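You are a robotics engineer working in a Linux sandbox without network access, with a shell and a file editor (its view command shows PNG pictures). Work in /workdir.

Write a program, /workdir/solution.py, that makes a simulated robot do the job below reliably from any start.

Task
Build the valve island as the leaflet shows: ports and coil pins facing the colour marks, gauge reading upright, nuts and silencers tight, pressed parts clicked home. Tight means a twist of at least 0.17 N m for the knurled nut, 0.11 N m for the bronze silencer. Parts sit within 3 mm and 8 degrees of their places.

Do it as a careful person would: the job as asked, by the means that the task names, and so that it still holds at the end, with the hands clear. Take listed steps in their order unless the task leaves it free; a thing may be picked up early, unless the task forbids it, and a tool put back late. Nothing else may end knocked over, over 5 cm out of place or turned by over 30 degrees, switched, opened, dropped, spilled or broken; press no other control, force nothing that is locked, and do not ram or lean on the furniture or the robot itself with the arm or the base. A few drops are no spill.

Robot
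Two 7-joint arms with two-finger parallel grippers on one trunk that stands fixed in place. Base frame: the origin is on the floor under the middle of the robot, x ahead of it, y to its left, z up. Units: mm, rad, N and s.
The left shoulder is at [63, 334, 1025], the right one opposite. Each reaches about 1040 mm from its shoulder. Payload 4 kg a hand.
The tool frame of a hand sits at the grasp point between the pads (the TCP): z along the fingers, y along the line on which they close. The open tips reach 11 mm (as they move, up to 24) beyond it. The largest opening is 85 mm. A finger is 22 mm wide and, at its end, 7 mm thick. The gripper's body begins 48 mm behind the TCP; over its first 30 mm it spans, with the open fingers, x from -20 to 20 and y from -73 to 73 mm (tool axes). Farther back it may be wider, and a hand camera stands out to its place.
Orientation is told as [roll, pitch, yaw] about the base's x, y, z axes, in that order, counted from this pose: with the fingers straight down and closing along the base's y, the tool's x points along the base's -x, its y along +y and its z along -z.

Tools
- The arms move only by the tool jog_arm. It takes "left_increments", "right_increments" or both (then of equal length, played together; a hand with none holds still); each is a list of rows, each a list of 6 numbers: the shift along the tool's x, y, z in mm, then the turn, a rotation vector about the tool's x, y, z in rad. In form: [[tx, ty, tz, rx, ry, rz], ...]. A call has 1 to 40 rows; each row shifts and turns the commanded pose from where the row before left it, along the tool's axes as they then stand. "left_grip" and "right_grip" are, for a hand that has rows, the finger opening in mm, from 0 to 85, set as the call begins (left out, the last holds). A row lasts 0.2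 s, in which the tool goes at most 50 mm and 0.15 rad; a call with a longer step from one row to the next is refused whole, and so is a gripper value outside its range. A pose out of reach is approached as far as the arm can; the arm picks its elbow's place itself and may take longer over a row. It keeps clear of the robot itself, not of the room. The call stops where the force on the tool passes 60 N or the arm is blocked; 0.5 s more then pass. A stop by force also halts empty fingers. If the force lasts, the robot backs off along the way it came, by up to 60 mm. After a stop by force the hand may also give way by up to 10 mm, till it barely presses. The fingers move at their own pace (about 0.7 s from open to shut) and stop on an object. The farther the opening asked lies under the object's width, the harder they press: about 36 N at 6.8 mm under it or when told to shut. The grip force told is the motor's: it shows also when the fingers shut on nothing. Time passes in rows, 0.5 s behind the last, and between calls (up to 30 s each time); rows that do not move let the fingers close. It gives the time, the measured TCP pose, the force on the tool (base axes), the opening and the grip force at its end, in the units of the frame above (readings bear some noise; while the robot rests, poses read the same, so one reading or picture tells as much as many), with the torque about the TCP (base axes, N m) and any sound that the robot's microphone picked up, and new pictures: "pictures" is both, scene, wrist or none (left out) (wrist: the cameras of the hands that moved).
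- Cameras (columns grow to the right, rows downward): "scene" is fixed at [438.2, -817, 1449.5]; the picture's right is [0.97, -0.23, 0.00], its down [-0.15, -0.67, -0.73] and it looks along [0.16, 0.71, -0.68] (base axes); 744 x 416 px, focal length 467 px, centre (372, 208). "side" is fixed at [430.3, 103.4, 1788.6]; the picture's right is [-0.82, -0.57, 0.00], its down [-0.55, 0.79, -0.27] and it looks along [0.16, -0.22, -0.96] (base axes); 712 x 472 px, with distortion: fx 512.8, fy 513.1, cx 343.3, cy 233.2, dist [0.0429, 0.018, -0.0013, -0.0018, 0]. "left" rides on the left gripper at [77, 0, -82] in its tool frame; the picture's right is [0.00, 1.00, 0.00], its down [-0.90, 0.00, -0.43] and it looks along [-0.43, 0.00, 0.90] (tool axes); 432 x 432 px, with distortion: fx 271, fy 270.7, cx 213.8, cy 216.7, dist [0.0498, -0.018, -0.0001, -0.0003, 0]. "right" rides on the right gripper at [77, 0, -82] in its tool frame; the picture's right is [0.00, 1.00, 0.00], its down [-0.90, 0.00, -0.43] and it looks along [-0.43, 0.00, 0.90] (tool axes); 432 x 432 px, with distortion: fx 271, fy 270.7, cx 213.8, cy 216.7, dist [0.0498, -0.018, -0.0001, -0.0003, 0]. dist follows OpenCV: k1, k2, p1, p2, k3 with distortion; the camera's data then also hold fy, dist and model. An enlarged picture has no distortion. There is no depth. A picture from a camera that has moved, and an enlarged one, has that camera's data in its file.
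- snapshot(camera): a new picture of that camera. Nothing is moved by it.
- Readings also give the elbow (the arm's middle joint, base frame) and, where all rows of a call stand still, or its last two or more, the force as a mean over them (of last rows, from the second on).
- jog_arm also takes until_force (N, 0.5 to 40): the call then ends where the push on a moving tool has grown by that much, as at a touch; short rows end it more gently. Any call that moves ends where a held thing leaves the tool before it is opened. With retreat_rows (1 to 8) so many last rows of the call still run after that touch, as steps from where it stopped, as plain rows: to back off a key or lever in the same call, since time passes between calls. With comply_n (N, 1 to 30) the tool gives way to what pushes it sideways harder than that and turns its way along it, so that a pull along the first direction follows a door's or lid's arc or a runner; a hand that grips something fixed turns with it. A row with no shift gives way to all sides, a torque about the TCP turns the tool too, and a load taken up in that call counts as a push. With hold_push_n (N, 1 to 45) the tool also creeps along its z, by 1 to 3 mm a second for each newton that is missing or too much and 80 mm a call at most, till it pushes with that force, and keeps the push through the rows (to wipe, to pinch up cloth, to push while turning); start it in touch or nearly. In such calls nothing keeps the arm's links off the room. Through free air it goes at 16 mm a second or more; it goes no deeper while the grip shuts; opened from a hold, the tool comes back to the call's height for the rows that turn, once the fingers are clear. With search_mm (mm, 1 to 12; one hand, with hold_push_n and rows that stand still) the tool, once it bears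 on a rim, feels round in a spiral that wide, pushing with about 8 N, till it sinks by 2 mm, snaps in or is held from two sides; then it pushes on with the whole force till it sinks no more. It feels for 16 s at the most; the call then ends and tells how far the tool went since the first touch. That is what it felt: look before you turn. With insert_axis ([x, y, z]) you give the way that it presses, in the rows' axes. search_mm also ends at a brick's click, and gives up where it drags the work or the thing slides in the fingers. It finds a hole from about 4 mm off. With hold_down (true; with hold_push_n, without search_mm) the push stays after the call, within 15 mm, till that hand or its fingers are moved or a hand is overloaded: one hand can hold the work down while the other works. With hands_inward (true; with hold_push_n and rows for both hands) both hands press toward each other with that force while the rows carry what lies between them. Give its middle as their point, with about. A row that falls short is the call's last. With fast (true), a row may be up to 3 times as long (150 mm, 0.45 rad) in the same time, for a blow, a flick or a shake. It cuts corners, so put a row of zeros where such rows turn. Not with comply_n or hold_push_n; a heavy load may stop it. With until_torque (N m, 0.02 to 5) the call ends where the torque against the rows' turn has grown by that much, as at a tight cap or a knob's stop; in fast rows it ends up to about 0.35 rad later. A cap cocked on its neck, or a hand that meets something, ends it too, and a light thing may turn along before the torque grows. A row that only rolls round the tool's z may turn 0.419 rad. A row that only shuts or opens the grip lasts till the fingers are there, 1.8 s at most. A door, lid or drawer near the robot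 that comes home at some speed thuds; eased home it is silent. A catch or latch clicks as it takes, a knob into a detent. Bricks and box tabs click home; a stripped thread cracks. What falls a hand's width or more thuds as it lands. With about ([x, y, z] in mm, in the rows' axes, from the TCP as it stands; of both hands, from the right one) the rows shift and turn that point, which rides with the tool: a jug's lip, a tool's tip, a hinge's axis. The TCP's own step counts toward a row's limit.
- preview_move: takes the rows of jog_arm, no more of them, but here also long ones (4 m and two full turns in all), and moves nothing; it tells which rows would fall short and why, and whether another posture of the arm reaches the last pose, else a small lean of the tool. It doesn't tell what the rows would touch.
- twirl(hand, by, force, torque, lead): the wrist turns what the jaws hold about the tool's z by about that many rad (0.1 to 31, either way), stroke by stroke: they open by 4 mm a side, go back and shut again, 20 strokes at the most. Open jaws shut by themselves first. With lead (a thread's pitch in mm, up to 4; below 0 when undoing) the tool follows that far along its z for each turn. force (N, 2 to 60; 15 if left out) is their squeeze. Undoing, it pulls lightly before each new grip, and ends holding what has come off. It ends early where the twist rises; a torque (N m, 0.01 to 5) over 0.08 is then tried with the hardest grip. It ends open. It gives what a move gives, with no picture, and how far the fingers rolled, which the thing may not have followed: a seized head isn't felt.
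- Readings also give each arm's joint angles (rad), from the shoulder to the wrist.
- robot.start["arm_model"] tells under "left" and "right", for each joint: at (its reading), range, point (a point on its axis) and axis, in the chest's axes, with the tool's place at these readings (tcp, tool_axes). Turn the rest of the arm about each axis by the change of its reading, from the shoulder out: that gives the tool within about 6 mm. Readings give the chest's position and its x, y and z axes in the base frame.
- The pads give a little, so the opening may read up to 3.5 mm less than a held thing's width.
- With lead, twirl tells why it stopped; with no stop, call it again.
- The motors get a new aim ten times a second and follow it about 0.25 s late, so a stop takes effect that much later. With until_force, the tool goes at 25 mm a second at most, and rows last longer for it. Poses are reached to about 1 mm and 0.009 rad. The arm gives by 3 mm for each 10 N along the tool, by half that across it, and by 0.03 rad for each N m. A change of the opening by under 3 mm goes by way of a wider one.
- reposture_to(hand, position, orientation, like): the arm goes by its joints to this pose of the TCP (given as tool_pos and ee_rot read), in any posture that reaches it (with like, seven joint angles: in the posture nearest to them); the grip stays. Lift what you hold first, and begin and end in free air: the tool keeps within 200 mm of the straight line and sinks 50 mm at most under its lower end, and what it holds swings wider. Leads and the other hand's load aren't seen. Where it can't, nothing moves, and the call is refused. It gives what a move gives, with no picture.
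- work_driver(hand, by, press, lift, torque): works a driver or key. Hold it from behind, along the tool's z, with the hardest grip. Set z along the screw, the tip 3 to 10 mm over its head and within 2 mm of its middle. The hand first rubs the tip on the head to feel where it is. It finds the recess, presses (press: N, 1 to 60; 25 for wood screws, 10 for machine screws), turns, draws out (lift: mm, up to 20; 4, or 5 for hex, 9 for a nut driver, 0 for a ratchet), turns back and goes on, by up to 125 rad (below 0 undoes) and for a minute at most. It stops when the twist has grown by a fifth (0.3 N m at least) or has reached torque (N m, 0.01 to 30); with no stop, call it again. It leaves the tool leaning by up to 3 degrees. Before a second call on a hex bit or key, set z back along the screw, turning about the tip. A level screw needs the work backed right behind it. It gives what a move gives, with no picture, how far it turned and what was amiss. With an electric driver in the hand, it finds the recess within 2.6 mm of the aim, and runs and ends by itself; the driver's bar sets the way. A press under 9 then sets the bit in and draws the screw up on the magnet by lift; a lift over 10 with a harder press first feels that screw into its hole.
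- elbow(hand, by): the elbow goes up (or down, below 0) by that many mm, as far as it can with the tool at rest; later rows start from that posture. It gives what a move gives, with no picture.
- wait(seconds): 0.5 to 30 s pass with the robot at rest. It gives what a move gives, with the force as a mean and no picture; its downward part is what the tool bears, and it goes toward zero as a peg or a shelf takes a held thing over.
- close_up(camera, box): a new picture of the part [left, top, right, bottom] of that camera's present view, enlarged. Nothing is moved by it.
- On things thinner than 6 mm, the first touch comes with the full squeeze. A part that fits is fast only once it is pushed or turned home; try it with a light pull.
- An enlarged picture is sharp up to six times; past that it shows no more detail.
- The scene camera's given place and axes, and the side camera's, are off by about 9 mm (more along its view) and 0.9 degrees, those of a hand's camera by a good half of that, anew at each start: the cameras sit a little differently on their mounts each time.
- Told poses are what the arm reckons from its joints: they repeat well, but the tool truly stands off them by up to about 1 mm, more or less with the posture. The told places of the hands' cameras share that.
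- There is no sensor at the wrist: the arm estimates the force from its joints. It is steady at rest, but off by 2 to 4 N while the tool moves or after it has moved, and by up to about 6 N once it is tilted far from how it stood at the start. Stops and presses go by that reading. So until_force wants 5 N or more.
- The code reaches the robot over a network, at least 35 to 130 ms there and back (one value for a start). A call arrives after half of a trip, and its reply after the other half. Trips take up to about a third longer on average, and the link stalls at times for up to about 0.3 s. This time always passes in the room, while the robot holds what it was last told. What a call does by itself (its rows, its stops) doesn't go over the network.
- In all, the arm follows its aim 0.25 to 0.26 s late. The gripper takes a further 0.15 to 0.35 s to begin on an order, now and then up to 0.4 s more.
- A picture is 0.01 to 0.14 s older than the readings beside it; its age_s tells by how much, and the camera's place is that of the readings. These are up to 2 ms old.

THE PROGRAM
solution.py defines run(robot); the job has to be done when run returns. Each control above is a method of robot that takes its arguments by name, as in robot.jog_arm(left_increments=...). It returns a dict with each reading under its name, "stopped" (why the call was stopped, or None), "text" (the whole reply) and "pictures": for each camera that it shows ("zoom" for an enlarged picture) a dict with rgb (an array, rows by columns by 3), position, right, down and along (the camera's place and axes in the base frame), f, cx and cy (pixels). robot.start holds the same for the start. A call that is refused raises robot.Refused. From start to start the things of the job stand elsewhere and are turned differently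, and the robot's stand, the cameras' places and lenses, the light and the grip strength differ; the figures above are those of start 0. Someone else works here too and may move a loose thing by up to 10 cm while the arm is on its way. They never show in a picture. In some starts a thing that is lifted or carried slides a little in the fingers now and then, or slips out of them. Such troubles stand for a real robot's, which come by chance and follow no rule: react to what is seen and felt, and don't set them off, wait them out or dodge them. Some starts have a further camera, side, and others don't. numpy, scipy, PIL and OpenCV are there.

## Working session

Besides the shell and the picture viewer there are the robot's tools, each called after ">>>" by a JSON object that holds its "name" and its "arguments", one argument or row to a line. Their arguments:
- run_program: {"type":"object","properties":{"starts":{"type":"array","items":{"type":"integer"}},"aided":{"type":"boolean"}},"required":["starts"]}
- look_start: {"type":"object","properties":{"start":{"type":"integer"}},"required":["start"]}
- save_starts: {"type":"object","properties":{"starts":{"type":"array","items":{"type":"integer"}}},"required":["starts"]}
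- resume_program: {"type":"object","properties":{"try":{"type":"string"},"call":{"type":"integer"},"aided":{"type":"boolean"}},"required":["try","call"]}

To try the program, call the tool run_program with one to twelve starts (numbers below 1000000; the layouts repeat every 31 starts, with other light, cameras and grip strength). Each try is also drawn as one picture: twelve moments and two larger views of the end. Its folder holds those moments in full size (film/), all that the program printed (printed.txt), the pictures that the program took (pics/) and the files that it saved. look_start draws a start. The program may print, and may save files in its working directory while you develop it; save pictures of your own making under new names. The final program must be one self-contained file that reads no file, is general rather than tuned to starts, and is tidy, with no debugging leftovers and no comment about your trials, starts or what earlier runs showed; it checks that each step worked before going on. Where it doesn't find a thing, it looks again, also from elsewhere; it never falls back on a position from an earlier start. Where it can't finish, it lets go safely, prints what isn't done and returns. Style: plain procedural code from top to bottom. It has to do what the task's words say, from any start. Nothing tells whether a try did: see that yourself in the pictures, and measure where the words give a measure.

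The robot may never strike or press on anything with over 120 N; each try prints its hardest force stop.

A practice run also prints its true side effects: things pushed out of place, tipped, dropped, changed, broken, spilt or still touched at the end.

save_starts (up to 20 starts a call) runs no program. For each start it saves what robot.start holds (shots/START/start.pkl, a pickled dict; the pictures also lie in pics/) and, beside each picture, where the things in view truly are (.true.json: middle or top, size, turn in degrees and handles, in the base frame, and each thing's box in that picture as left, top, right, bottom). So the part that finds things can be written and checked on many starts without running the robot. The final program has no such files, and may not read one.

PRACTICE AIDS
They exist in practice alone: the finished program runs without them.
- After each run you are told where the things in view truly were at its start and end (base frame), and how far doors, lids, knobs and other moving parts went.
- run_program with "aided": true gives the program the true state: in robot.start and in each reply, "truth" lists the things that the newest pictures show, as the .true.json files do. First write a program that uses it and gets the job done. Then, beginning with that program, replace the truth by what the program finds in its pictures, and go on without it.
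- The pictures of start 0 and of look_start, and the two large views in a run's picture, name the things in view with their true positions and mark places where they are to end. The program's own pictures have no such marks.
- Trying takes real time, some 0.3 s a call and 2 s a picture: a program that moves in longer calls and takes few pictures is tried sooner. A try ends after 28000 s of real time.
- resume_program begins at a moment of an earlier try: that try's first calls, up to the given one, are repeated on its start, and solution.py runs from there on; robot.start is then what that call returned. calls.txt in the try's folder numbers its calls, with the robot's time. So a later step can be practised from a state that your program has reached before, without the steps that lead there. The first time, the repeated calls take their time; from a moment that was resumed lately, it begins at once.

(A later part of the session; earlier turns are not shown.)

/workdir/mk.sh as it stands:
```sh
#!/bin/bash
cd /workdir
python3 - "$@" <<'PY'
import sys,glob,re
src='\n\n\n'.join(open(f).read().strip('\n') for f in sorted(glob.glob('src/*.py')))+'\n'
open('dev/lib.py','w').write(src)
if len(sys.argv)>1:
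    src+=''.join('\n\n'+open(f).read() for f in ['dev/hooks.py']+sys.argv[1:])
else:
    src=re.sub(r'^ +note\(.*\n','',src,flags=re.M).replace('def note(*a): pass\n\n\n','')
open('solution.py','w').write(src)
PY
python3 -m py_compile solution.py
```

>>> {"name": "run_program", "arguments": {
  "starts": [26,27,28,29,30,1003,2418,35191,48279,77792,123456,654320]
}}

```text
start 26: the program ran to its end; ended at 961 s after 530 calls; force stops 0; side effects: none; picture: runs/036_start26/film.png
truly, at the start (base frame, mm): solenoid coil middle [518.0, 163.0, 755.0], turned 98.0 degrees; solenoid coil middle [447.0, -12.0, 755.0], turned 154.0 degrees; solenoid coil middle [455.0, 113.0, 755.0], turned -100.0 degrees; solenoid coil middle [439.0, -274.0, 755.0], turned 159.0 degrees; red valve middle [661.0, 171.0, 775.0], turned 124.0 degrees; knurled nut middle [574.0, -376.0, 747.0], turned -48.0 degrees; yellow valve middle [809.0, 167.0, 775.0], turned -34.0 degrees; knurled nut middle [543.0, -67.0, 747.0], turned 42.0 degrees; green valve middle [554.0, 37.0, 775.0], turned 55.0 degrees; knurled nut middle [553.0, -216.0, 747.0], turned -155.0 degrees; blue valve middle [579.0, 263.0, 775.0], turned 64.0 degrees; knurled nut middle [617.0, -587.0, 747.0], turned -81.0 degrees; blanking plate middle [823.0, -518.0, 748.0], turned 38.0 degrees; bronze silencer middle [794.0, -442.0, 762.0], turned -178.0 degrees; bronze silencer middle [471.0, -394.0, 762.0], turned 5.0 degrees; air coupling middle [520.0, -348.0, 766.0], turned -155.0 degrees
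truly, at the end (base frame, mm): solenoid coil middle [670.0, -130.0, 819.0], turned -90.0 degrees; solenoid coil middle [670.0, 31.0, 819.0], turned -90.0 degrees; solenoid coil middle [669.0, -22.0, 819.0], turned -90.0 degrees; solenoid coil middle [669.0, -75.0, 819.0], turned -91.0 degrees; red valve middle [664.0, 32.0, 811.0], turned -90.0 degrees; knurled nut middle [676.0, -130.0, 842.0], turned -53.0 degrees; yellow valve middle [664.0, -22.0, 811.0], turned -90.0 degrees; knurled nut middle [676.0, 32.0, 842.0], turned 68.0 degrees; green valve middle [664.0, -76.0, 811.0], turned -91.0 degrees; knurled nut middle [676.0, -76.0, 842.0], turned 170.0 degrees; blue valve middle [664.0, -130.0, 811.0], turned -90.0 degrees; knurled nut middle [676.0, -22.0, 842.0], turned -57.0 degrees; blanking plate middle [668.0, -184.0, 784.0], turned 90.0 degrees; bronze silencer middle [642.0, -238.0, 790.0], turned -108.0 degrees; bronze silencer middle [694.0, -238.0, 790.0], turned 15.0 degrees; air coupling middle [638.0, -296.0, 790.0], turned -155.0 degrees
The valve island is built.

start 27: the program ran to its end; ended at 1076 s after 629 calls; force stops 0; side effects: none; picture: runs/036_start27/film.png
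truly, at the start (base frame, mm): solenoid coil middle [496.0, -12.0, 755.0], turned 12.0 degrees; solenoid coil middle [742.0, 330.0, 755.0], turned -76.0 degrees; solenoid coil middle [521.0, 60.0, 755.0], turned -59.0 degrees; solenoid coil middle [586.0, -221.0, 755.0], turned -71.0 degrees; red valve middle [662.0, 399.0, 775.0], turned -6.0 degrees; knurled nut middle [566.0, -7.0, 747.0], turned -131.0 degrees; yellow valve middle [591.0, 429.0, 775.0], turned -150.0 degrees; knurled nut middle [643.0, -79.0, 747.0], turned -76.0 degrees; green valve middle [524.0, 283.0, 775.0], turned -56.0 degrees; knurled nut middle [546.0, -360.0, 747.0], turned -24.0 degrees; blue valve middle [552.0, 188.0, 775.0], turned -50.0 degrees; knurled nut middle [609.0, -306.0, 747.0], turned -84.0 degrees; blanking plate middle [699.0, -393.0, 748.0], turned 173.0 degrees; bronze silencer middle [787.0, -119.0, 762.0], turned -99.0 degrees; bronze silencer middle [504.0, -250.0, 762.0], turned -43.0 degrees; air coupling middle [716.0, -220.0, 766.0], turned -126.0 degrees
truly, at the end (base frame, mm): solenoid coil middle [720.0, 74.0, 819.0], turned -90.0 degrees; solenoid coil middle [720.0, 182.0, 819.0], turned -90.0 degrees; solenoid coil middle [719.0, 128.0, 819.0], turned -91.0 degrees; solenoid coil middle [720.0, 20.0, 819.0], turned -90.0 degrees; red valve middle [714.0, 182.0, 811.0], turned -90.0 degrees; knurled nut middle [726.0, 182.0, 842.0], turned -98.0 degrees; yellow valve middle [714.0, 128.0, 811.0], turned -90.0 degrees; knurled nut middle [726.0, 128.0, 842.0], turned -95.0 degrees; green valve middle [714.0, 74.0, 811.0], turned -90.0 degrees; knurled nut middle [726.0, 74.0, 842.0], turned -34.0 degrees; blue valve middle [714.0, 20.0, 811.0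], turned -90.0 degrees; knurled nut middle [726.0, 20.0, 842.0], turned -89.0 degrees; blanking plate middle [718.0, -34.0, 784.0], turned 90.0 degrees; bronze silencer middle [692.0, -88.0, 790.0], turned -49.0 degrees; bronze silencer middle [744.0, -88.0, 790.0], turned -63.0 degrees; air coupling middle [688.0, -146.0, 790.0], turned -116.0 degrees
The valve island is built.

start 28: the program ran to its end; ended at 1050 s after 637 calls; force stops 0; side effects: none; picture: runs/036_start28/film.png
truly, at the start (base frame, mm): solenoid coil middle [486.0, 22.0, 755.0], turned 70.0 degrees; solenoid coil middle [517.0, 198.0, 755.0], turned -40.0 degrees; solenoid coil middle [703.0, 291.0, 755.0], turned 88.0 degrees; solenoid coil middle [606.0, 8.0, 755.0], turned -17.0 degrees; red valve middle [527.0, 371.0, 775.0], turned -149.0 degrees; knurled nut middle [636.0, -110.0, 747.0], turned -139.0 degrees; yellow valve middle [796.0, 318.0, 775.0], turned -38.0 degrees; knurled nut middle [659.0, -195.0, 747.0], turned 54.0 degrees; green valve middle [644.0, 424.0, 775.0], turned 8.0 degrees; knurled nut middle [697.0, -431.0, 747.0], turned -158.0 degrees; blue valve middle [632.0, 227.0, 775.0], turned 138.0 degrees; knurled nut middle [857.0, -246.0, 747.0], turned 124.0 degrees; blanking plate middle [604.0, -311.0, 748.0], turned -143.0 degrees; bronze silencer middle [781.0, -382.0, 762.0], turned 81.0 degrees; bronze silencer middle [483.0, -94.0, 762.0], turned -159.0 degrees; air coupling middle [584.0, -205.0, 766.0], turned -136.0 degrees
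truly, at the end (base frame, mm): solenoid coil middle [719.0, 128.0, 819.0], turned -90.0 degrees; solenoid coil middle [720.0, 182.0, 819.0], turned -90.0 degrees; solenoid coil middle [719.0, 20.0, 819.0], turned -90.0 degrees; solenoid coil middle [719.0, 74.0, 819.0], turned -90.0 degrees; red valve middle [714.0, 182.0, 811.0], turned -90.0 degrees; knurled nut middle [726.0, 182.0, 842.0], turned -144.0 degrees; yellow valve middle [714.0, 128.0, 811.0], turned -90.0 degrees; knurled nut middle [726.0, 74.0, 842.0], turned 44.0 degrees; green valve middle [714.0, 74.0, 811.0], turned -90.0 degrees; knurled nut middle [726.0, 20.0, 842.0], turned -149.0 degrees; blue valve middle [714.0, 20.0, 811.0], turned -90.0 degrees; knurled nut middle [726.0, 128.0, 842.0], turned 132.0 degrees; blanking plate middle [718.0, -34.0, 784.0], turned 90.0 degrees; bronze silencer middle [692.0, -88.0, 790.0], turned -179.0 degrees; bronze silencer middle [744.0, -88.0, 790.0], turned 171.0 degrees; air coupling middle [689.0, -145.0, 790.0], turned -137.0 degrees
The valve island is built.

start 29: the program ran to its end; ended at 486 s after 271 calls; force stops 0; side effects: vm coil3 is still touched; picture: runs/036_start29/film.png
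truly, at the start (base frame, mm): solenoid coil middle [521.0, 83.0, 755.0], turned -151.0 degrees; solenoid coil middle [561.0, 142.0, 755.0], turned -94.0 degrees; solenoid coil middle [500.0, 154.0, 755.0], turned -77.0 degrees; solenoid coil middle [617.0, 170.0, 755.0], turned -75.0 degrees; red valve middle [517.0, 371.0, 775.0], turned 117.0 degrees; knurled nut middle [617.0, -246.0, 747.0], turned 86.0 degrees; yellow valve middle [705.0, 394.0, 775.0], turned -62.0 degrees; knurled nut middle [546.0, 273.0, 747.0], turned 167.0 degrees; green valve middle [760.0, 486.0, 775.0], turned 110.0 degrees; knurled nut middle [609.0, 113.0, 747.0], turned 176.0 degrees; blue valve middle [733.0, 306.0, 775.0], turned 80.0 degrees; knurled nut middle [632.0, -92.0, 747.0], turned 176.0 degrees; blanking plate middle [547.0, -13.0, 748.0], turned 24.0 degrees; bronze silencer middle [535.0, -222.0, 762.0], turned 109.0 degrees; bronze silencer middle [748.0, -356.0, 762.0], turned -92.0 degrees; air coupling middle [570.0, 70.0, 766.0], turned 165.0 degrees
truly, at the end (base frame, mm): solenoid coil middle [719.0, 232.0, 819.0], turned -90.0 degrees; solenoid coil middle [719.0, 178.0, 819.0], turned -90.0 degrees; solenoid coil middle [719.0, 123.0, 819.0], turned -90.0 degrees; solenoid coil middle [661.0, 110.0, 843.0], turned -144.0 degrees; red valve middle [714.0, 232.0, 811.0], turned -90.0 degrees; knurled nut middle [617.0, -246.0, 747.0], turned 86.0 degrees; yellow valve middle [714.0, 178.0, 811.0], turned -90.0 degrees; knurled nut middle [546.0, 273.0, 747.0], turned 167.0 degrees; green valve middle [714.0, 124.0, 811.0], turned -90.0 degrees; knurled nut middle [609.0, 113.0, 747.0], turned 176.0 degrees; blue valve middle [714.0, 70.0, 811.0],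 turned -90.0 degrees; knurled nut middle [632.0, -92.0, 747.0], turned 176.0 degrees; blanking plate middle [718.0, 16.0, 784.0], turned 90.0 degrees; bronze silencer middle [535.0, -222.0, 762.0], turned 109.0 degrees; bronze silencer middle [748.0, -356.0, 762.0], turned -92.0 degrees; air coupling middle [570.0, 70.0, 766.0], turned 165.0 degrees
While withdrawing: the coil could not be carried on.
While withdrawing: it found no way there; nothing moved.
Not done: the coil could not be carried on; still to be fitted: coil, nut, nut, nut, nut, silencer, silencer, gauge, coupling.

start 30: the program ran to its end; ended at 966 s after 571 calls; force stops 0; side effects: none; picture: runs/036_start30/film.png
truly, at the start (base frame, mm): solenoid coil middle [702.0, 224.0, 755.0], turned 91.0 degrees; solenoid coil middle [581.0, 169.0, 755.0], turned -168.0 degrees; solenoid coil middle [597.0, -64.0, 755.0], turned -25.0 degrees; solenoid coil middle [531.0, -120.0, 755.0], turned -30.0 degrees; red valve middle [518.0, 52.0, 775.0], turned -5.0 degrees; knurled nut middle [597.0, 5.0, 747.0], turned -98.0 degrees; yellow valve middle [479.0, 226.0, 775.0], turned 38.0 degrees; knurled nut middle [586.0, 83.0, 747.0], turned -27.0 degrees; green valve middle [626.0, 253.0, 775.0], turned -108.0 degrees; knurled nut middle [795.0, -248.0, 747.0], turned -63.0 degrees; blue valve middle [747.0, 316.0, 775.0], turned -73.0 degrees; knurled nut middle [484.0, -39.0, 747.0], turned 101.0 degrees; blanking plate middle [482.0, -349.0, 748.0], turned 118.0 degrees; bronze silencer middle [567.0, -382.0, 762.0], turned -132.0 degrees; bronze silencer middle [500.0, -297.0, 762.0], turned -109.0 degrees; air coupling middle [539.0, -217.0, 766.0], turned 84.0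 degrees
truly, at the end (base frame, mm): solenoid coil middle [669.0, 24.0, 819.0], turned -90.0 degrees; solenoid coil middle [669.0, 132.0, 819.0], turned -90.0 degrees; solenoid coil middle [670.0, -29.0, 819.0], turned -90.0 degrees; solenoid coil middle [670.0, 78.0, 819.0], turned -91.0 degrees; red valve middle [664.0, 132.0, 811.0], turned -90.0 degrees; knurled nut middle [676.0, -30.0, 842.0], turned -59.0 degrees; yellow valve middle [664.0, 78.0, 811.0], turned -90.0 degrees; knurled nut middle [676.0, 78.0, 842.0], turned -34.0 degrees; green valve middle [664.0, 24.0, 811.0], turned -90.0 degrees; knurled nut middle [676.0, 24.0, 842.0], turned -49.0 degrees; blue valve middle [664.0, -30.0, 811.0], turned -90.0 degrees; knurled nut middle [676.0, 132.0, 842.0], turned 125.0 degrees; blanking plate middle [668.0, -84.0, 784.0], turned 90.0 degrees; bronze silencer middle [694.0, -138.0, 790.0], turned -102.0 degrees; bronze silencer middle [642.0, -138.0, 790.0], turned -89.0 degrees; air coupling middle [638.0, -196.0, 790.0], turned 74.0 degrees
The valve island is built.

start 1003: the program ran to its end; ended at 1086 s after 595 calls; force stops 0; side effects: none; picture: runs/036_start1003/film.png
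truly, at the start (base frame, mm): solenoid coil middle [583.0, 86.0, 755.0], turned 58.0 degrees; solenoid coil middle [608.0, 157.0, 755.0], turned -62.0 degrees; solenoid coil middle [462.0, 174.0, 755.0], turned 171.0 degrees; solenoid coil middle [668.0, 167.0, 755.0], turned 42.0 degrees; red valve middle [535.0, 270.0, 775.0], turned -104.0 degrees; knurled nut middle [557.0, -324.0, 747.0], turned 165.0 degrees; yellow valve middle [723.0, 308.0, 775.0], turned -127.0 degrees; knurled nut middle [570.0, -271.0, 747.0], turned -10.0 degrees; green valve middle [756.0, 230.0, 775.0], turned 89.0 degrees; knurled nut middle [698.0, -527.0, 747.0], turned -18.0 degrees; blue valve middle [501.0, 353.0, 775.0], turned 162.0 degrees; knurled nut middle [787.0, -502.0, 747.0], turned 116.0 degrees; blanking plate middle [481.0, -110.0, 748.0], turned -139.0 degrees; bronze silencer middle [455.0, -178.0, 762.0], turned 123.0 degrees; bronze silencer middle [454.0, -334.0, 762.0], turned 99.0 degrees; air coupling middle [694.0, -322.0, 766.0], turned 150.0 degrees
truly, at the end (base frame, mm): solenoid coil middle [669.0, -26.0, 819.0], turned -91.0 degrees; solenoid coil middle [670.0, 28.0, 819.0], turned -91.0 degrees; solenoid coil middle [670.0, 82.0, 819.0], turned -89.0 degrees; solenoid coil middle [669.0, -80.0, 819.0], turned -90.0 degrees; red valve middle [664.0, 82.0, 811.0], turned -90.0 degrees; knurled nut middle [676.0, -80.0, 842.0], turned 150.0 degrees; yellow valve middle [664.0, 28.0, 811.0], turned -90.0 degrees; knurled nut middle [676.0, 28.0, 842.0], turned -38.0 degrees; green valve middle [664.0, -26.0, 811.0], turned -90.0 degrees; knurled nut middle [676.0, -26.0, 842.0], turned 11.0 degrees; blue valve middle [664.0, -80.0, 811.0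], turned -90.0 degrees; knurled nut middle [676.0, 82.0, 842.0], turned 162.0 degrees; blanking plate middle [668.0, -134.0, 784.0], turned 90.0 degrees; bronze silencer middle [694.0, -188.0, 790.0], turned 113.0 degrees; bronze silencer middle [642.0, -188.0, 790.0], turned 119.0 degrees; air coupling middle [638.0, -246.0, 790.0], turned 160.0 degrees
Not done: a part sprang from its seat and did not click home again.

start 2418: the program ran to its end; ended at 1059 s after 640 calls; force stops 0; side effects: none; picture: runs/036_start2418/film.png
truly, at the start (base frame, mm): solenoid coil middle [629.0, -87.0, 755.0], turned 36.0 degrees; solenoid coil middle [588.0, 8.0, 755.0], turned -8.0 degrees; solenoid coil middle [705.0, -51.0, 755.0], turned 1.0 degrees; solenoid coil middle [608.0, -329.0, 755.0], turned 146.0 degrees; red valve middle [551.0, 256.0, 775.0], turned 1.0 degrees; knurled nut middle [599.0, 90.0, 747.0], turned -144.0 degrees; yellow valve middle [757.0, 208.0, 775.0], turned -78.0 degrees; knurled nut middle [827.0, -303.0, 747.0], turned 104.0 degrees; green valve middle [657.0, 256.0, 775.0], turned -27.0 degrees; knurled nut middle [577.0, -220.0, 747.0], turned -6.0 degrees; blue valve middle [864.0, 210.0, 775.0], turned -128.0 degrees; knurled nut middle [688.0, -126.0, 747.0], turned -78.0 degrees; blanking plate middle [573.0, -452.0, 748.0], turned 67.0 degrees; bronze silencer middle [664.0, -446.0, 762.0], turned 87.0 degrees; bronze silencer middle [526.0, -331.0, 762.0], turned 21.0 degrees; air coupling middle [572.0, -139.0, 766.0], turned -69.0 degrees
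truly, at the end (base frame, mm): solenoid coil middle [769.0, 28.0, 819.0], turned -91.0 degrees; solenoid coil middle [768.0, 82.0, 819.0], turned -91.0 degrees; solenoid coil middle [770.0, -81.0, 819.0], turned -91.0 degrees; solenoid coil middle [769.0, -26.0, 819.0], turned -91.0 degrees; red valve middle [764.0, 82.0, 811.0], turned -90.0 degrees; knurled nut middle [776.0, 82.0, 842.0], turned -104.0 degrees; yellow valve middle [764.0, 28.0, 811.0], turned -90.0 degrees; knurled nut middle [776.0, -80.0, 842.0], turned 64.0 degrees; green valve middle [764.0, -26.0, 811.0], turned -91.0 degrees; knurled nut middle [776.0, 28.0, 842.0], turned 27.0 degrees; blue valve middle [764.0, -80.0, 811.0], turned -90.0 degrees; knurled nut middle [776.0, -26.0, 842.0], turned -69.0 degrees; blanking plate middle [768.0, -134.0, 784.0], turned 90.0 degrees; bronze silencer middle [742.0, -188.0, 790.0], turned 116.0 degrees; bronze silencer middle [794.0, -188.0, 790.0], turned 13.0 degrees; air coupling middle [739.0, -245.0, 791.0], turned -101.0 degrees
The valve island is built.

start 35191: the program ran to its end; ended at 993 s after 563 calls; force stops 0; side effects: vm nut0 is still touched; picture: runs/036_start35191/film.png
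truly, at the start (base frame, mm): solenoid coil middle [626.0, -12.0, 755.0], turned -111.0 degrees; solenoid coil middle [509.0, 71.0, 755.0], turned 153.0 degrees; solenoid coil middle [544.0, -131.0, 755.0], turned -137.0 degrees; solenoid coil middle [645.0, -156.0, 755.0], turned 64.0 degrees; red valve middle [774.0, 243.0, 775.0], turned 145.0 degrees; knurled nut middle [574.0, 114.0, 747.0], turned -105.0 degrees; yellow valve middle [573.0, 414.0, 775.0], turned -170.0 degrees; knurled nut middle [577.0, -238.0, 747.0], turned 28.0 degrees; green valve middle [835.0, 400.0, 775.0], turned 69.0 degrees; knurled nut middle [786.0, -190.0, 747.0], turned -167.0 degrees; blue valve middle [627.0, 314.0, 775.0], turned 20.0 degrees; knurled nut middle [539.0, -288.0, 747.0], turned 157.0 degrees; blanking plate middle [555.0, -360.0, 748.0], turned -108.0 degrees; bronze silencer middle [628.0, -257.0, 762.0], turned -113.0 degrees; bronze silencer middle [644.0, -331.0, 762.0], turned 0.0 degrees; air coupling middle [643.0, 55.0, 766.0], turned 165.0 degrees
truly, at the end (base frame, mm): solenoid coil middle [720.0, 132.0, 819.0], turned -90.0 degrees; solenoid coil middle [719.0, 24.0, 819.0], turned -90.0 degrees; solenoid coil middle [720.0, 78.0, 819.0], turned -90.0 degrees; solenoid coil middle [719.0, -30.0, 819.0], turned -90.0 degrees; red valve middle [714.0, 132.0, 811.0], turned -91.0 degrees; knurled nut middle [446.0, 400.0, 977.0], turned 148.0 degrees; yellow valve middle [714.0, 78.0, 811.0], turned -90.0 degrees; knurled nut middle [726.0, 132.0, 842.0], turned 61.0 degrees; green valve middle [714.0, 24.0, 811.0], turned -90.0 degrees; knurled nut middle [726.0, 24.0, 842.0], turned -54.0 degrees; blue valve middle [714.0, -30.0, 811.0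], turned -90.0 degrees; knurled nut middle [726.0, 78.0, 842.0], turned -148.0 degrees; blanking plate middle [718.0, -84.0, 784.0], turned -90.0 degrees; bronze silencer middle [628.0, -257.0, 762.0], turned -113.0 degrees; bronze silencer middle [644.0, -331.0, 762.0], turned 0.0 degrees; air coupling middle [643.0, 55.0, 766.0], turned 165.0 degrees
While withdrawing: the nut could not be carried on.
While withdrawing: it found no way there; nothing moved.
Not done: the nut could not be carried on; still to be fitted: nut, silencer, silencer, gauge, coupling.

start 48279: the program ran to its end; ended at 1266 s after 761 calls; force stops 2, the hardest at 66 N; side effects: none; picture: runs/036_start48279/film.png
truly, at the start (base frame, mm): solenoid coil middle [628.0, 386.0, 755.0], turned -38.0 degrees; solenoid coil middle [579.0, -133.0, 755.0], turned 97.0 degrees; solenoid coil middle [638.0, 36.0, 755.0], turned 86.0 degrees; solenoid coil middle [581.0, -13.0, 755.0], turned 5.0 degrees; red valve middle [575.0, 257.0, 775.0], turned -27.0 degrees; knurled nut middle [704.0, 105.0, 747.0], turned 116.0 degrees; yellow valve middle [894.0, 380.0, 775.0], turned -52.0 degrees; knurled nut middle [644.0, -49.0, 747.0], turned -58.0 degrees; green valve middle [751.0, 323.0, 775.0], turned -112.0 degrees; knurled nut middle [538.0, -78.0, 747.0], turned -146.0 degrees; blue valve middle [720.0, 245.0, 775.0], turned 101.0 degrees; knurled nut middle [631.0, -145.0, 747.0], turned -64.0 degrees; blanking plate middle [556.0, -294.0, 748.0], turned 135.0 degrees; bronze silencer middle [659.0, -97.0, 762.0], turned -47.0 degrees; bronze silencer middle [581.0, -226.0, 762.0], turned -55.0 degrees; air coupling middle [701.0, -195.0, 766.0], turned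 63.0 degrees
truly, at the end (base frame, mm): solenoid coil middle [769.0, 132.0, 819.0], turned -91.0 degrees; solenoid coil middle [769.0, 24.0, 819.0], turned -91.0 degrees; solenoid coil middle [770.0, -30.0, 819.0], turned -91.0 degrees; solenoid coil middle [769.0, 78.0, 819.0], turned -91.0 degrees; red valve middle [764.0, 132.0, 811.0], turned -90.0 degrees; knurled nut middle [776.0, -30.0, 842.0], turned 79.0 degrees; yellow valve middle [764.0, 78.0, 811.0], turned -90.0 degrees; knurled nut middle [776.0, 132.0, 842.0], turned -20.0 degrees; green valve middle [764.0, 24.0, 811.0], turned -90.0 degrees; knurled nut middle [776.0, 78.0, 842.0], turned -90.0 degrees; blue valve middle [764.0, -30.0, 811.0], turned -90.0 degrees; knurled nut middle [776.0, 24.0, 842.0], turned -96.0 degrees; blanking plate middle [768.0, -84.0, 784.0], turned 90.0 degrees; bronze silencer middle [742.0, -138.0, 790.0], turned 6.0 degrees; bronze silencer middle [794.0, -138.0, 790.0], turned -66.0 degrees; air coupling middle [739.0, -196.0, 791.0], turned 73.0 degrees
The valve island is built.

start 77792: the program ran to its end; ended at 1233 s after 727 calls; force stops 0; side effects: none; picture: runs/036_start77792/film.png
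truly, at the start (base frame, mm): solenoid coil middle [655.0, 249.0, 755.0], turned 85.0 degrees; solenoid coil middle [575.0, -235.0, 755.0], turned -153.0 degrees; solenoid coil middle [637.0, 139.0, 755.0], turned -174.0 degrees; solenoid coil middle [585.0, -443.0, 755.0], turned -104.0 degrees; red valve middle [744.0, 167.0, 775.0], turned 92.0 degrees; knurled nut middle [555.0, -90.0, 747.0], turned 57.0 degrees; yellow valve middle [789.0, 260.0, 775.0], turned 138.0 degrees; knurled nut middle [534.0, -368.0, 747.0], turned -31.0 degrees; green valve middle [598.0, 381.0, 775.0], turned 22.0 degrees; knurled nut middle [599.0, -37.0, 747.0], turned -149.0 degrees; blue valve middle [521.0, 34.0, 775.0], turned -156.0 degrees; knurled nut middle [654.0, -81.0, 747.0], turned 60.0 degrees; blanking plate middle [894.0, -416.0, 748.0], turned -25.0 degrees; bronze silencer middle [789.0, -330.0, 762.0], turned -15.0 degrees; bronze silencer middle [534.0, -436.0, 762.0], turned -90.0 degrees; air coupling middle [654.0, -263.0, 766.0], turned 162.0 degrees
truly, at the end (base frame, mm): solenoid coil middle [720.0, -80.0, 819.0], turned -90.0 degrees; solenoid coil middle [719.0, -26.0, 819.0], turned -92.0 degrees; solenoid coil middle [720.0, 82.0, 819.0], turned -91.0 degrees; solenoid coil middle [720.0, 28.0, 819.0], turned -90.0 degrees; red valve middle [714.0, 82.0, 811.0], turned -90.0 degrees; knurled nut middle [726.0, 82.0, 842.0], turned 108.0 degrees; yellow valve middle [714.0, 28.0, 811.0], turned -90.0 degrees; knurled nut middle [726.0, -26.0, 842.0], turned -26.0 degrees; green valve middle [714.0, -26.0, 811.0], turned -90.0 degrees; knurled nut middle [726.0, 28.0, 842.0], turned -118.0 degrees; blue valve middle [714.0, -80.0, 811.0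], turned -90.0 degrees; knurled nut middle [726.0, -80.0, 842.0], turned 91.0 degrees; blanking plate middle [718.0, -134.0, 784.0], turned 90.0 degrees; bronze silencer middle [692.0, -188.0, 790.0], turned 17.0 degrees; bronze silencer middle [744.0, -188.0, 790.0], turned -69.0 degrees; air coupling middle [689.0, -246.0, 790.0], turned -157.0 degrees
The valve island is built.

start 123456: the program ran to its end; ended at 1359 s after 770 calls; force stops 0; side effects: none; picture: runs/036_start123456/film.png
truly, at the start (base frame, mm): solenoid coil middle [628.0, 56.0, 755.0], turned 78.0 degrees; solenoid coil middle [532.0, -360.0, 755.0], turned 0.0 degrees; solenoid coil middle [584.0, -296.0, 755.0], turned 180.0 degrees; solenoid coil middle [499.0, 58.0, 755.0], turned -166.0 degrees; red valve middle [603.0, 131.0, 775.0], turned 75.0 degrees; knurled nut middle [544.0, -309.0, 747.0], turned 4.0 degrees; yellow valve middle [596.0, 248.0, 775.0], turned -67.0 degrees; knurled nut middle [556.0, -545.0, 747.0], turned 149.0 degrees; green valve middle [772.0, 324.0, 775.0], turned 131.0 degrees; knurled nut middle [582.0, -48.0, 747.0], turned -95.0 degrees; blue valve middle [807.0, 163.0, 775.0], turned -77.0 degrees; knurled nut middle [554.0, -446.0, 747.0], turned 80.0 degrees; blanking plate middle [638.0, -394.0, 748.0], turned -58.0 degrees; bronze silencer middle [640.0, -203.0, 762.0], turned -24.0 degrees; bronze silencer middle [609.0, -553.0, 762.0], turned -93.0 degrees; air coupling middle [890.0, -380.0, 751.0], turned -85.0 degrees
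truly, at the end (base frame, mm): solenoid coil middle [720.0, -22.0, 819.0], turned -91.0 degrees; solenoid coil middle [719.0, -130.0, 819.0], turned -90.0 degrees; solenoid coil middle [719.0, -76.0, 819.0], turned -91.0 degrees; solenoid coil middle [720.0, 32.0, 819.0], turned -90.0 degrees; red valve middle [714.0, 32.0, 811.0], turned -90.0 degrees; knurled nut middle [726.0, 32.0, 842.0], turned -12.0 degrees; yellow valve middle [714.0, -22.0, 811.0], turned -90.0 degrees; knurled nut middle [726.0, -22.0, 842.0], turned 169.0 degrees; green valve middle [714.0, -76.0, 811.0], turned -90.0 degrees; knurled nut middle [726.0, -130.0, 842.0], turned -48.0 degrees; blue valve middle [714.0, -130.0, 811.0], turned -90.0 degrees; knurled nut middle [726.0, -76.0, 842.0], turned 69.0 degrees; blanking plate middle [718.0, -184.0, 784.0], turned -90.0 degrees; bronze silencer middle [692.0, -238.0, 790.0], turned 6.0 degrees; bronze silencer middle [744.0, -238.0, 790.0], turned -51.0 degrees; air coupling middle [688.0, -296.0, 790.0], turned -160.0 degrees
The valve island is built.

start 654320: the program ran to its end; ended at 406 s after 169 calls; force stops 0; side effects: none; picture: runs/036_start654320/film.png
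truly, at the start (base frame, mm): solenoid coil middle [471.0, -90.0, 755.0], turned -107.0 degrees; solenoid coil middle [547.0, -37.0, 755.0], turned -13.0 degrees; solenoid coil middle [539.0, 236.0, 755.0], turned 115.0 degrees; solenoid coil middle [536.0, -246.0, 755.0], turned -159.0 degrees; red valve middle [637.0, 270.0, 775.0], turned 102.0 degrees; knurled nut middle [620.0, -198.0, 747.0], turned -81.0 degrees; yellow valve middle [791.0, 303.0, 775.0], turned 156.0 degrees; knurled nut middle [566.0, 15.0, 747.0], turned -111.0 degrees; green valve middle [618.0, 450.0, 775.0], turned 120.0 degrees; knurled nut middle [462.0, -200.0, 747.0], turned -62.0 degrees; blue valve middle [494.0, 33.0, 775.0], turned -110.0 degrees; knurled nut middle [574.0, 115.0, 747.0], turned 119.0 degrees; blanking plate middle [534.0, -393.0, 748.0], turned 39.0 degrees; bronze silencer middle [554.0, -180.0, 762.0], turned -23.0 degrees; bronze silencer middle [487.0, -282.0, 762.0], turned 150.0 degrees; air coupling middle [545.0, -131.0, 766.0], turned 131.0 degrees
truly, at the end (base frame, mm): solenoid coil middle [471.0, -90.0, 755.0], turned -107.0 degrees; solenoid coil middle [547.0, -37.0, 755.0], turned -13.0 degrees; solenoid coil middle [539.0, 236.0, 755.0], turned 115.0 degrees; solenoid coil middle [536.0, -246.0, 755.0], turned -159.0 degrees; red valve middle [664.0, 182.0, 811.0], turned -90.0 degrees; knurled nut middle [620.0, -198.0, 747.0], turned -81.0 degrees; yellow valve middle [664.0, 128.0, 811.0], turned -91.0 degrees; knurled nut middle [566.0, 15.0, 747.0], turned -111.0 degrees; green valve middle [730.0, 201.0, 775.0], turned 173.0 degrees; knurled nut middle [462.0, -200.0, 747.0], turned -62.0 degrees; blue valve middle [494.0,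 33.0, 775.0], turned -110.0 degrees; knurled nut middle [574.0, 115.0, 747.0], turned 119.0 degrees; blanking plate middle [534.0, -393.0, 748.0], turned 39.0 degrees; bronze silencer middle [554.0, -180.0, 762.0], turned -23.0 degrees; bronze silencer middle [487.0, -282.0, 762.0], turned 150.0 degrees; air coupling middle [545.0, -131.0, 766.0], turned 131.0 degrees
Not done: no loose green valve was found; still to be fitted: green valve, blue valve, plate, coil, coil, coil, coil, nut, nut, nut, nut, silencer, silencer, gauge, coupling.
```

```bash
cd /workdir; ls runs/036_start29 runs/036_start29/pics | head -20; tail -32 runs/036_start29/calls.txt | cut -c1-260
```

```text
runs/036_start29:
calls.txt
film
film.png
pics
printed.txt
solution.py

runs/036_start29/pics:
000_left.json
000_left.png
000_right.json
000_right.png
000_scene.json
000_scene.png
000_side.json
000_side.png
009_zoom.json
009_zoom.png
011_zoom.json
239 419.2 s preview_move
240 421.2 s jog_arm
241 421.2 s close_up
242 421.6 s close_up
243 425.0 s preview_move
244 427.1 s jog_arm
245 427.1 s close_up
246 429.4 s jog_arm
247 431.1 s jog_arm
248 437.8 s jog_arm
249 437.8 s close_up
250 438.8 s jog_arm
251 441.3 s jog_arm
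252 442.6 s jog_arm
253 443.8 s jog_arm
254 450.2 s jog_arm
255 454.1 s reposture_to
256 454.4 s preview_move
257 458.6 s jog_arm
258 458.6 s close_up
259 459.0 s close_up
260 464.5 s jog_arm
261 464.5 s preview_move
262 470.3 s jog_arm
263 470.6 s close_up
264 473.2 s jog_arm
265 474.6 s jog_arm
266 482.3 s jog_arm
267 483.0 s jog_arm
268 484.0 s jog_arm
269 485.1 s jog_arm
270 485.8 s jog_arm
```

View /workdir/runs/036_start29/film.png

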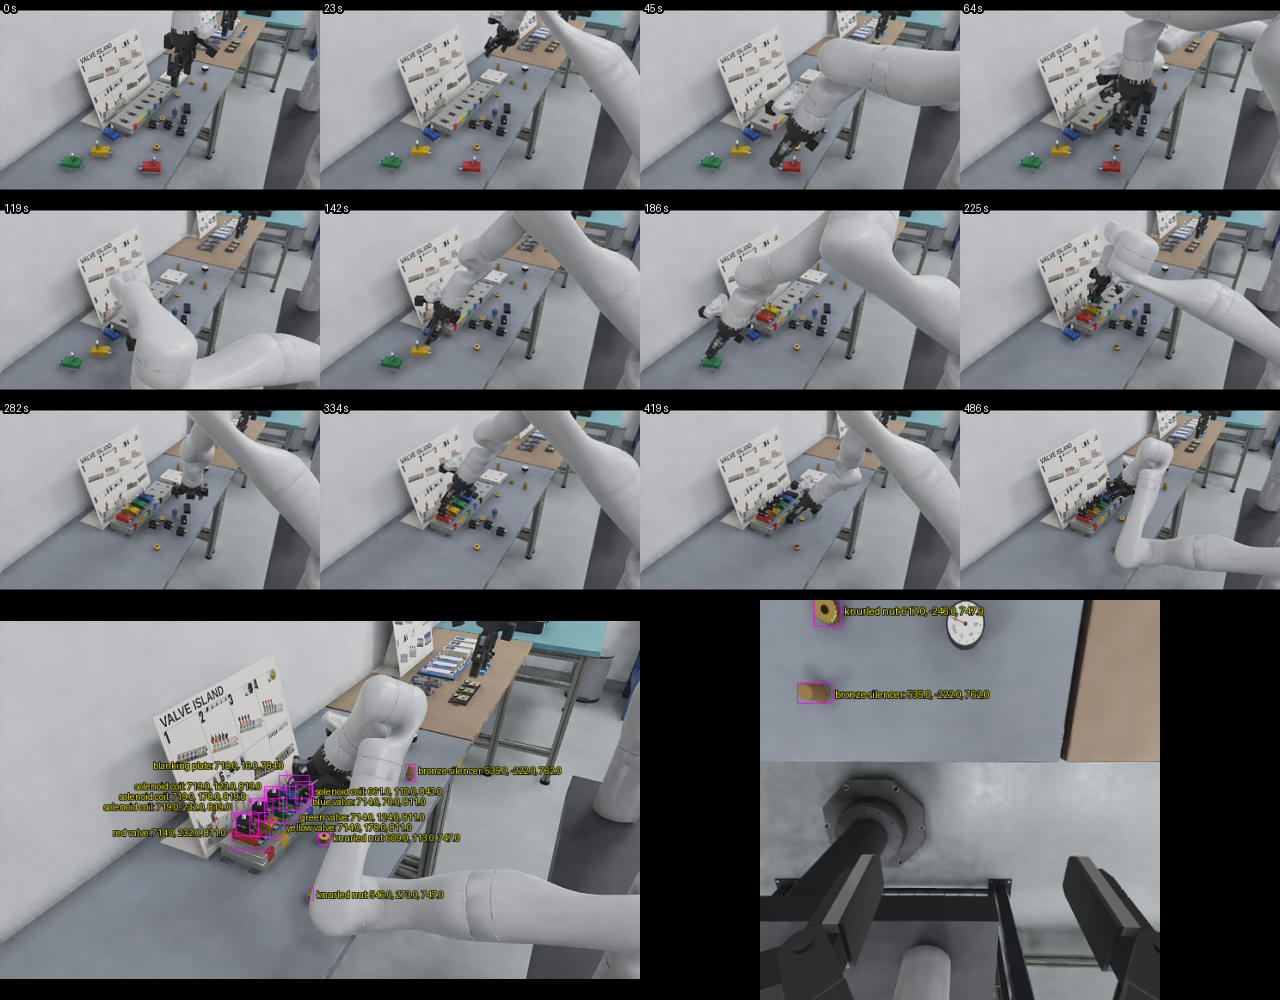

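```bash
cd /workdir && ./mk.sh dev/none.py && cat dev/hooks.py dev/none.py
```

```text
import pickle, time, sys, traceback, os
LOG=[];_f=open('log.txt','w');SNAP={}
def log(*a):
    print(*a,file=_f);_f.flush()
np.set_printoptions(suppress=True,precision=2,linewidth=200)
_command=command;_N=[0];TRUTH=[None];_T0=time.time();EV=[]
def command(name,**k):
    t=time.time();_N[0]+=1;r=_command(name,**k)
    if r.get('truth'): TRUTH[0]=r['truth']
    h=k.get('hand') or ('left' if 'left_increments' in k else 'right')
    ex=[l[:160] for l in r['text'].split('\n') if not l.startswith(('left_','right_','chest','clock')) and 'joints allow' not in l]
    op={a.replace('_increments',''):(len(b) if 'incr' in a else np.round(b,1).tolist()) for a,b in k.items() if a not in('camera','box','hand')}
    fr=[f.name for f in traceback.extract_stack()[-7:-1] if f.name not in ('jog','run','<module>','do_step','main','photograph','g')][-3:]
    if 'left_tool_pos' in r:
        log(f'  #{_N[0]}','/'.join(fr),op,'t',r['clock'],r[h+'_tool_pos'],hl(tool_pose(h)),'F',r[h+'_contact_force'],'M',r[h+'_moment'][2],'w',r[h+'_width'],r[h+'_finger_force'],'q',np.round(r[h+'_joint angles'],1),'el',round(r[h+'_elbow'][2]),'STOP' if r['stopped'] else '',ex or '')
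        if r['stopped'] and 'until_force' not in k and 'search_mm' not in k: EV.append(f"#{_N[0]} {r['stopped'][:50]}")
    else: log(f'  #{_N[0]}','/'.join(fr),name,f'pic{len(LOG)}' if name=='close_up' else ex[:2])
    return r
def hl(T): h=heading_of(T);return f"{h:.0f}/{np.degrees(np.arcsin((turn('z',-h)@T)[0,2])):.0f}"
def note(*a):
    if a[0]=='leg':
        l,p=a[2:];a=('LEG',a[1],l['hand'],f"c{l['cost']:.1f} w{l['grasp']['width']:.0f} o{l['opening']:.0f}/{l['release']:.0f} {hl(l['from'])}>{hl(l['to'])}",'' if l['last'] else 'STAGE',p['pose'][:3,3],f"tilt{tilt_of(p['pose']):.0f} score{p['score']:.2f}")
        NL[0]+=1
    log('>>',*[round(float(x),2) if isinstance(x,float) else x for x in a])
NL=[0]
_photo=photograph
def state(): return pickle.dumps({k:v for k,v in world.items() if k not in('robot','lens','reading','terrain','fixed heights')})
def photograph(hand,point=None,radius=0.0):
    p=_photo(hand,point,radius)
    q=dict(p,hand=hand,call=_N[0],tag=traceback.extract_stack()[-2].name,truth=TRUTH[0],opening=float(reading(hand,'width')),state=state());q.pop('tones');q.pop('fingers');q['rgb']=cv2.imencode('.png',q['rgb'])[1]
    LOG.append(q);return p
def dump():
    pickle.dump(LOG,open('log.pkl','wb'));pickle.dump(SNAP,open('snap.pkl','wb'))
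    open('world.pkl','wb').write(state())
_do_step=do_step
def do_step(kind,place):
    i=STEPS.index((kind,place));SNAP[i]=(_N[0],state(),{h:{k:(np.zeros((432,1)) if k=='rgb' else world['lens'][h][k]) for k in('rgb','f','cx','cy')} for h in HANDS})
    log(f'== STEP {i} {kind} call {_N[0]} t {world["reading"]["clock"]} real {time.time()-_T0:.0f} parts {len(world["parts"])}')
    if i==STOP_AT[0]: raise RuntimeError('dev stop')
    n=NL[0];_do_step(kind,place)
    if NL[0]-n>1: EV.append(f'{i}{kind}x{NL[0]-n}')
STOP_AT=[99]
def _traced(f):
    def g(*a):
        try: return f(*a)
        except RuntimeError: raise
        except Exception: traceback.print_exc(file=sys.stdout);raise
    return g
get_bearings,bring_forward,do_step,inspect,press_back=map(_traced,(get_bearings,bring_forward,do_step,inspect,press_back))
_run=run
def run(robot):
    try: _run(robot)
    finally: dump();print(f't {world["reading"]["clock"]:.0f} real {time.time()-_T0:.0f} cpu {time.process_time():.0f}',EV)
```

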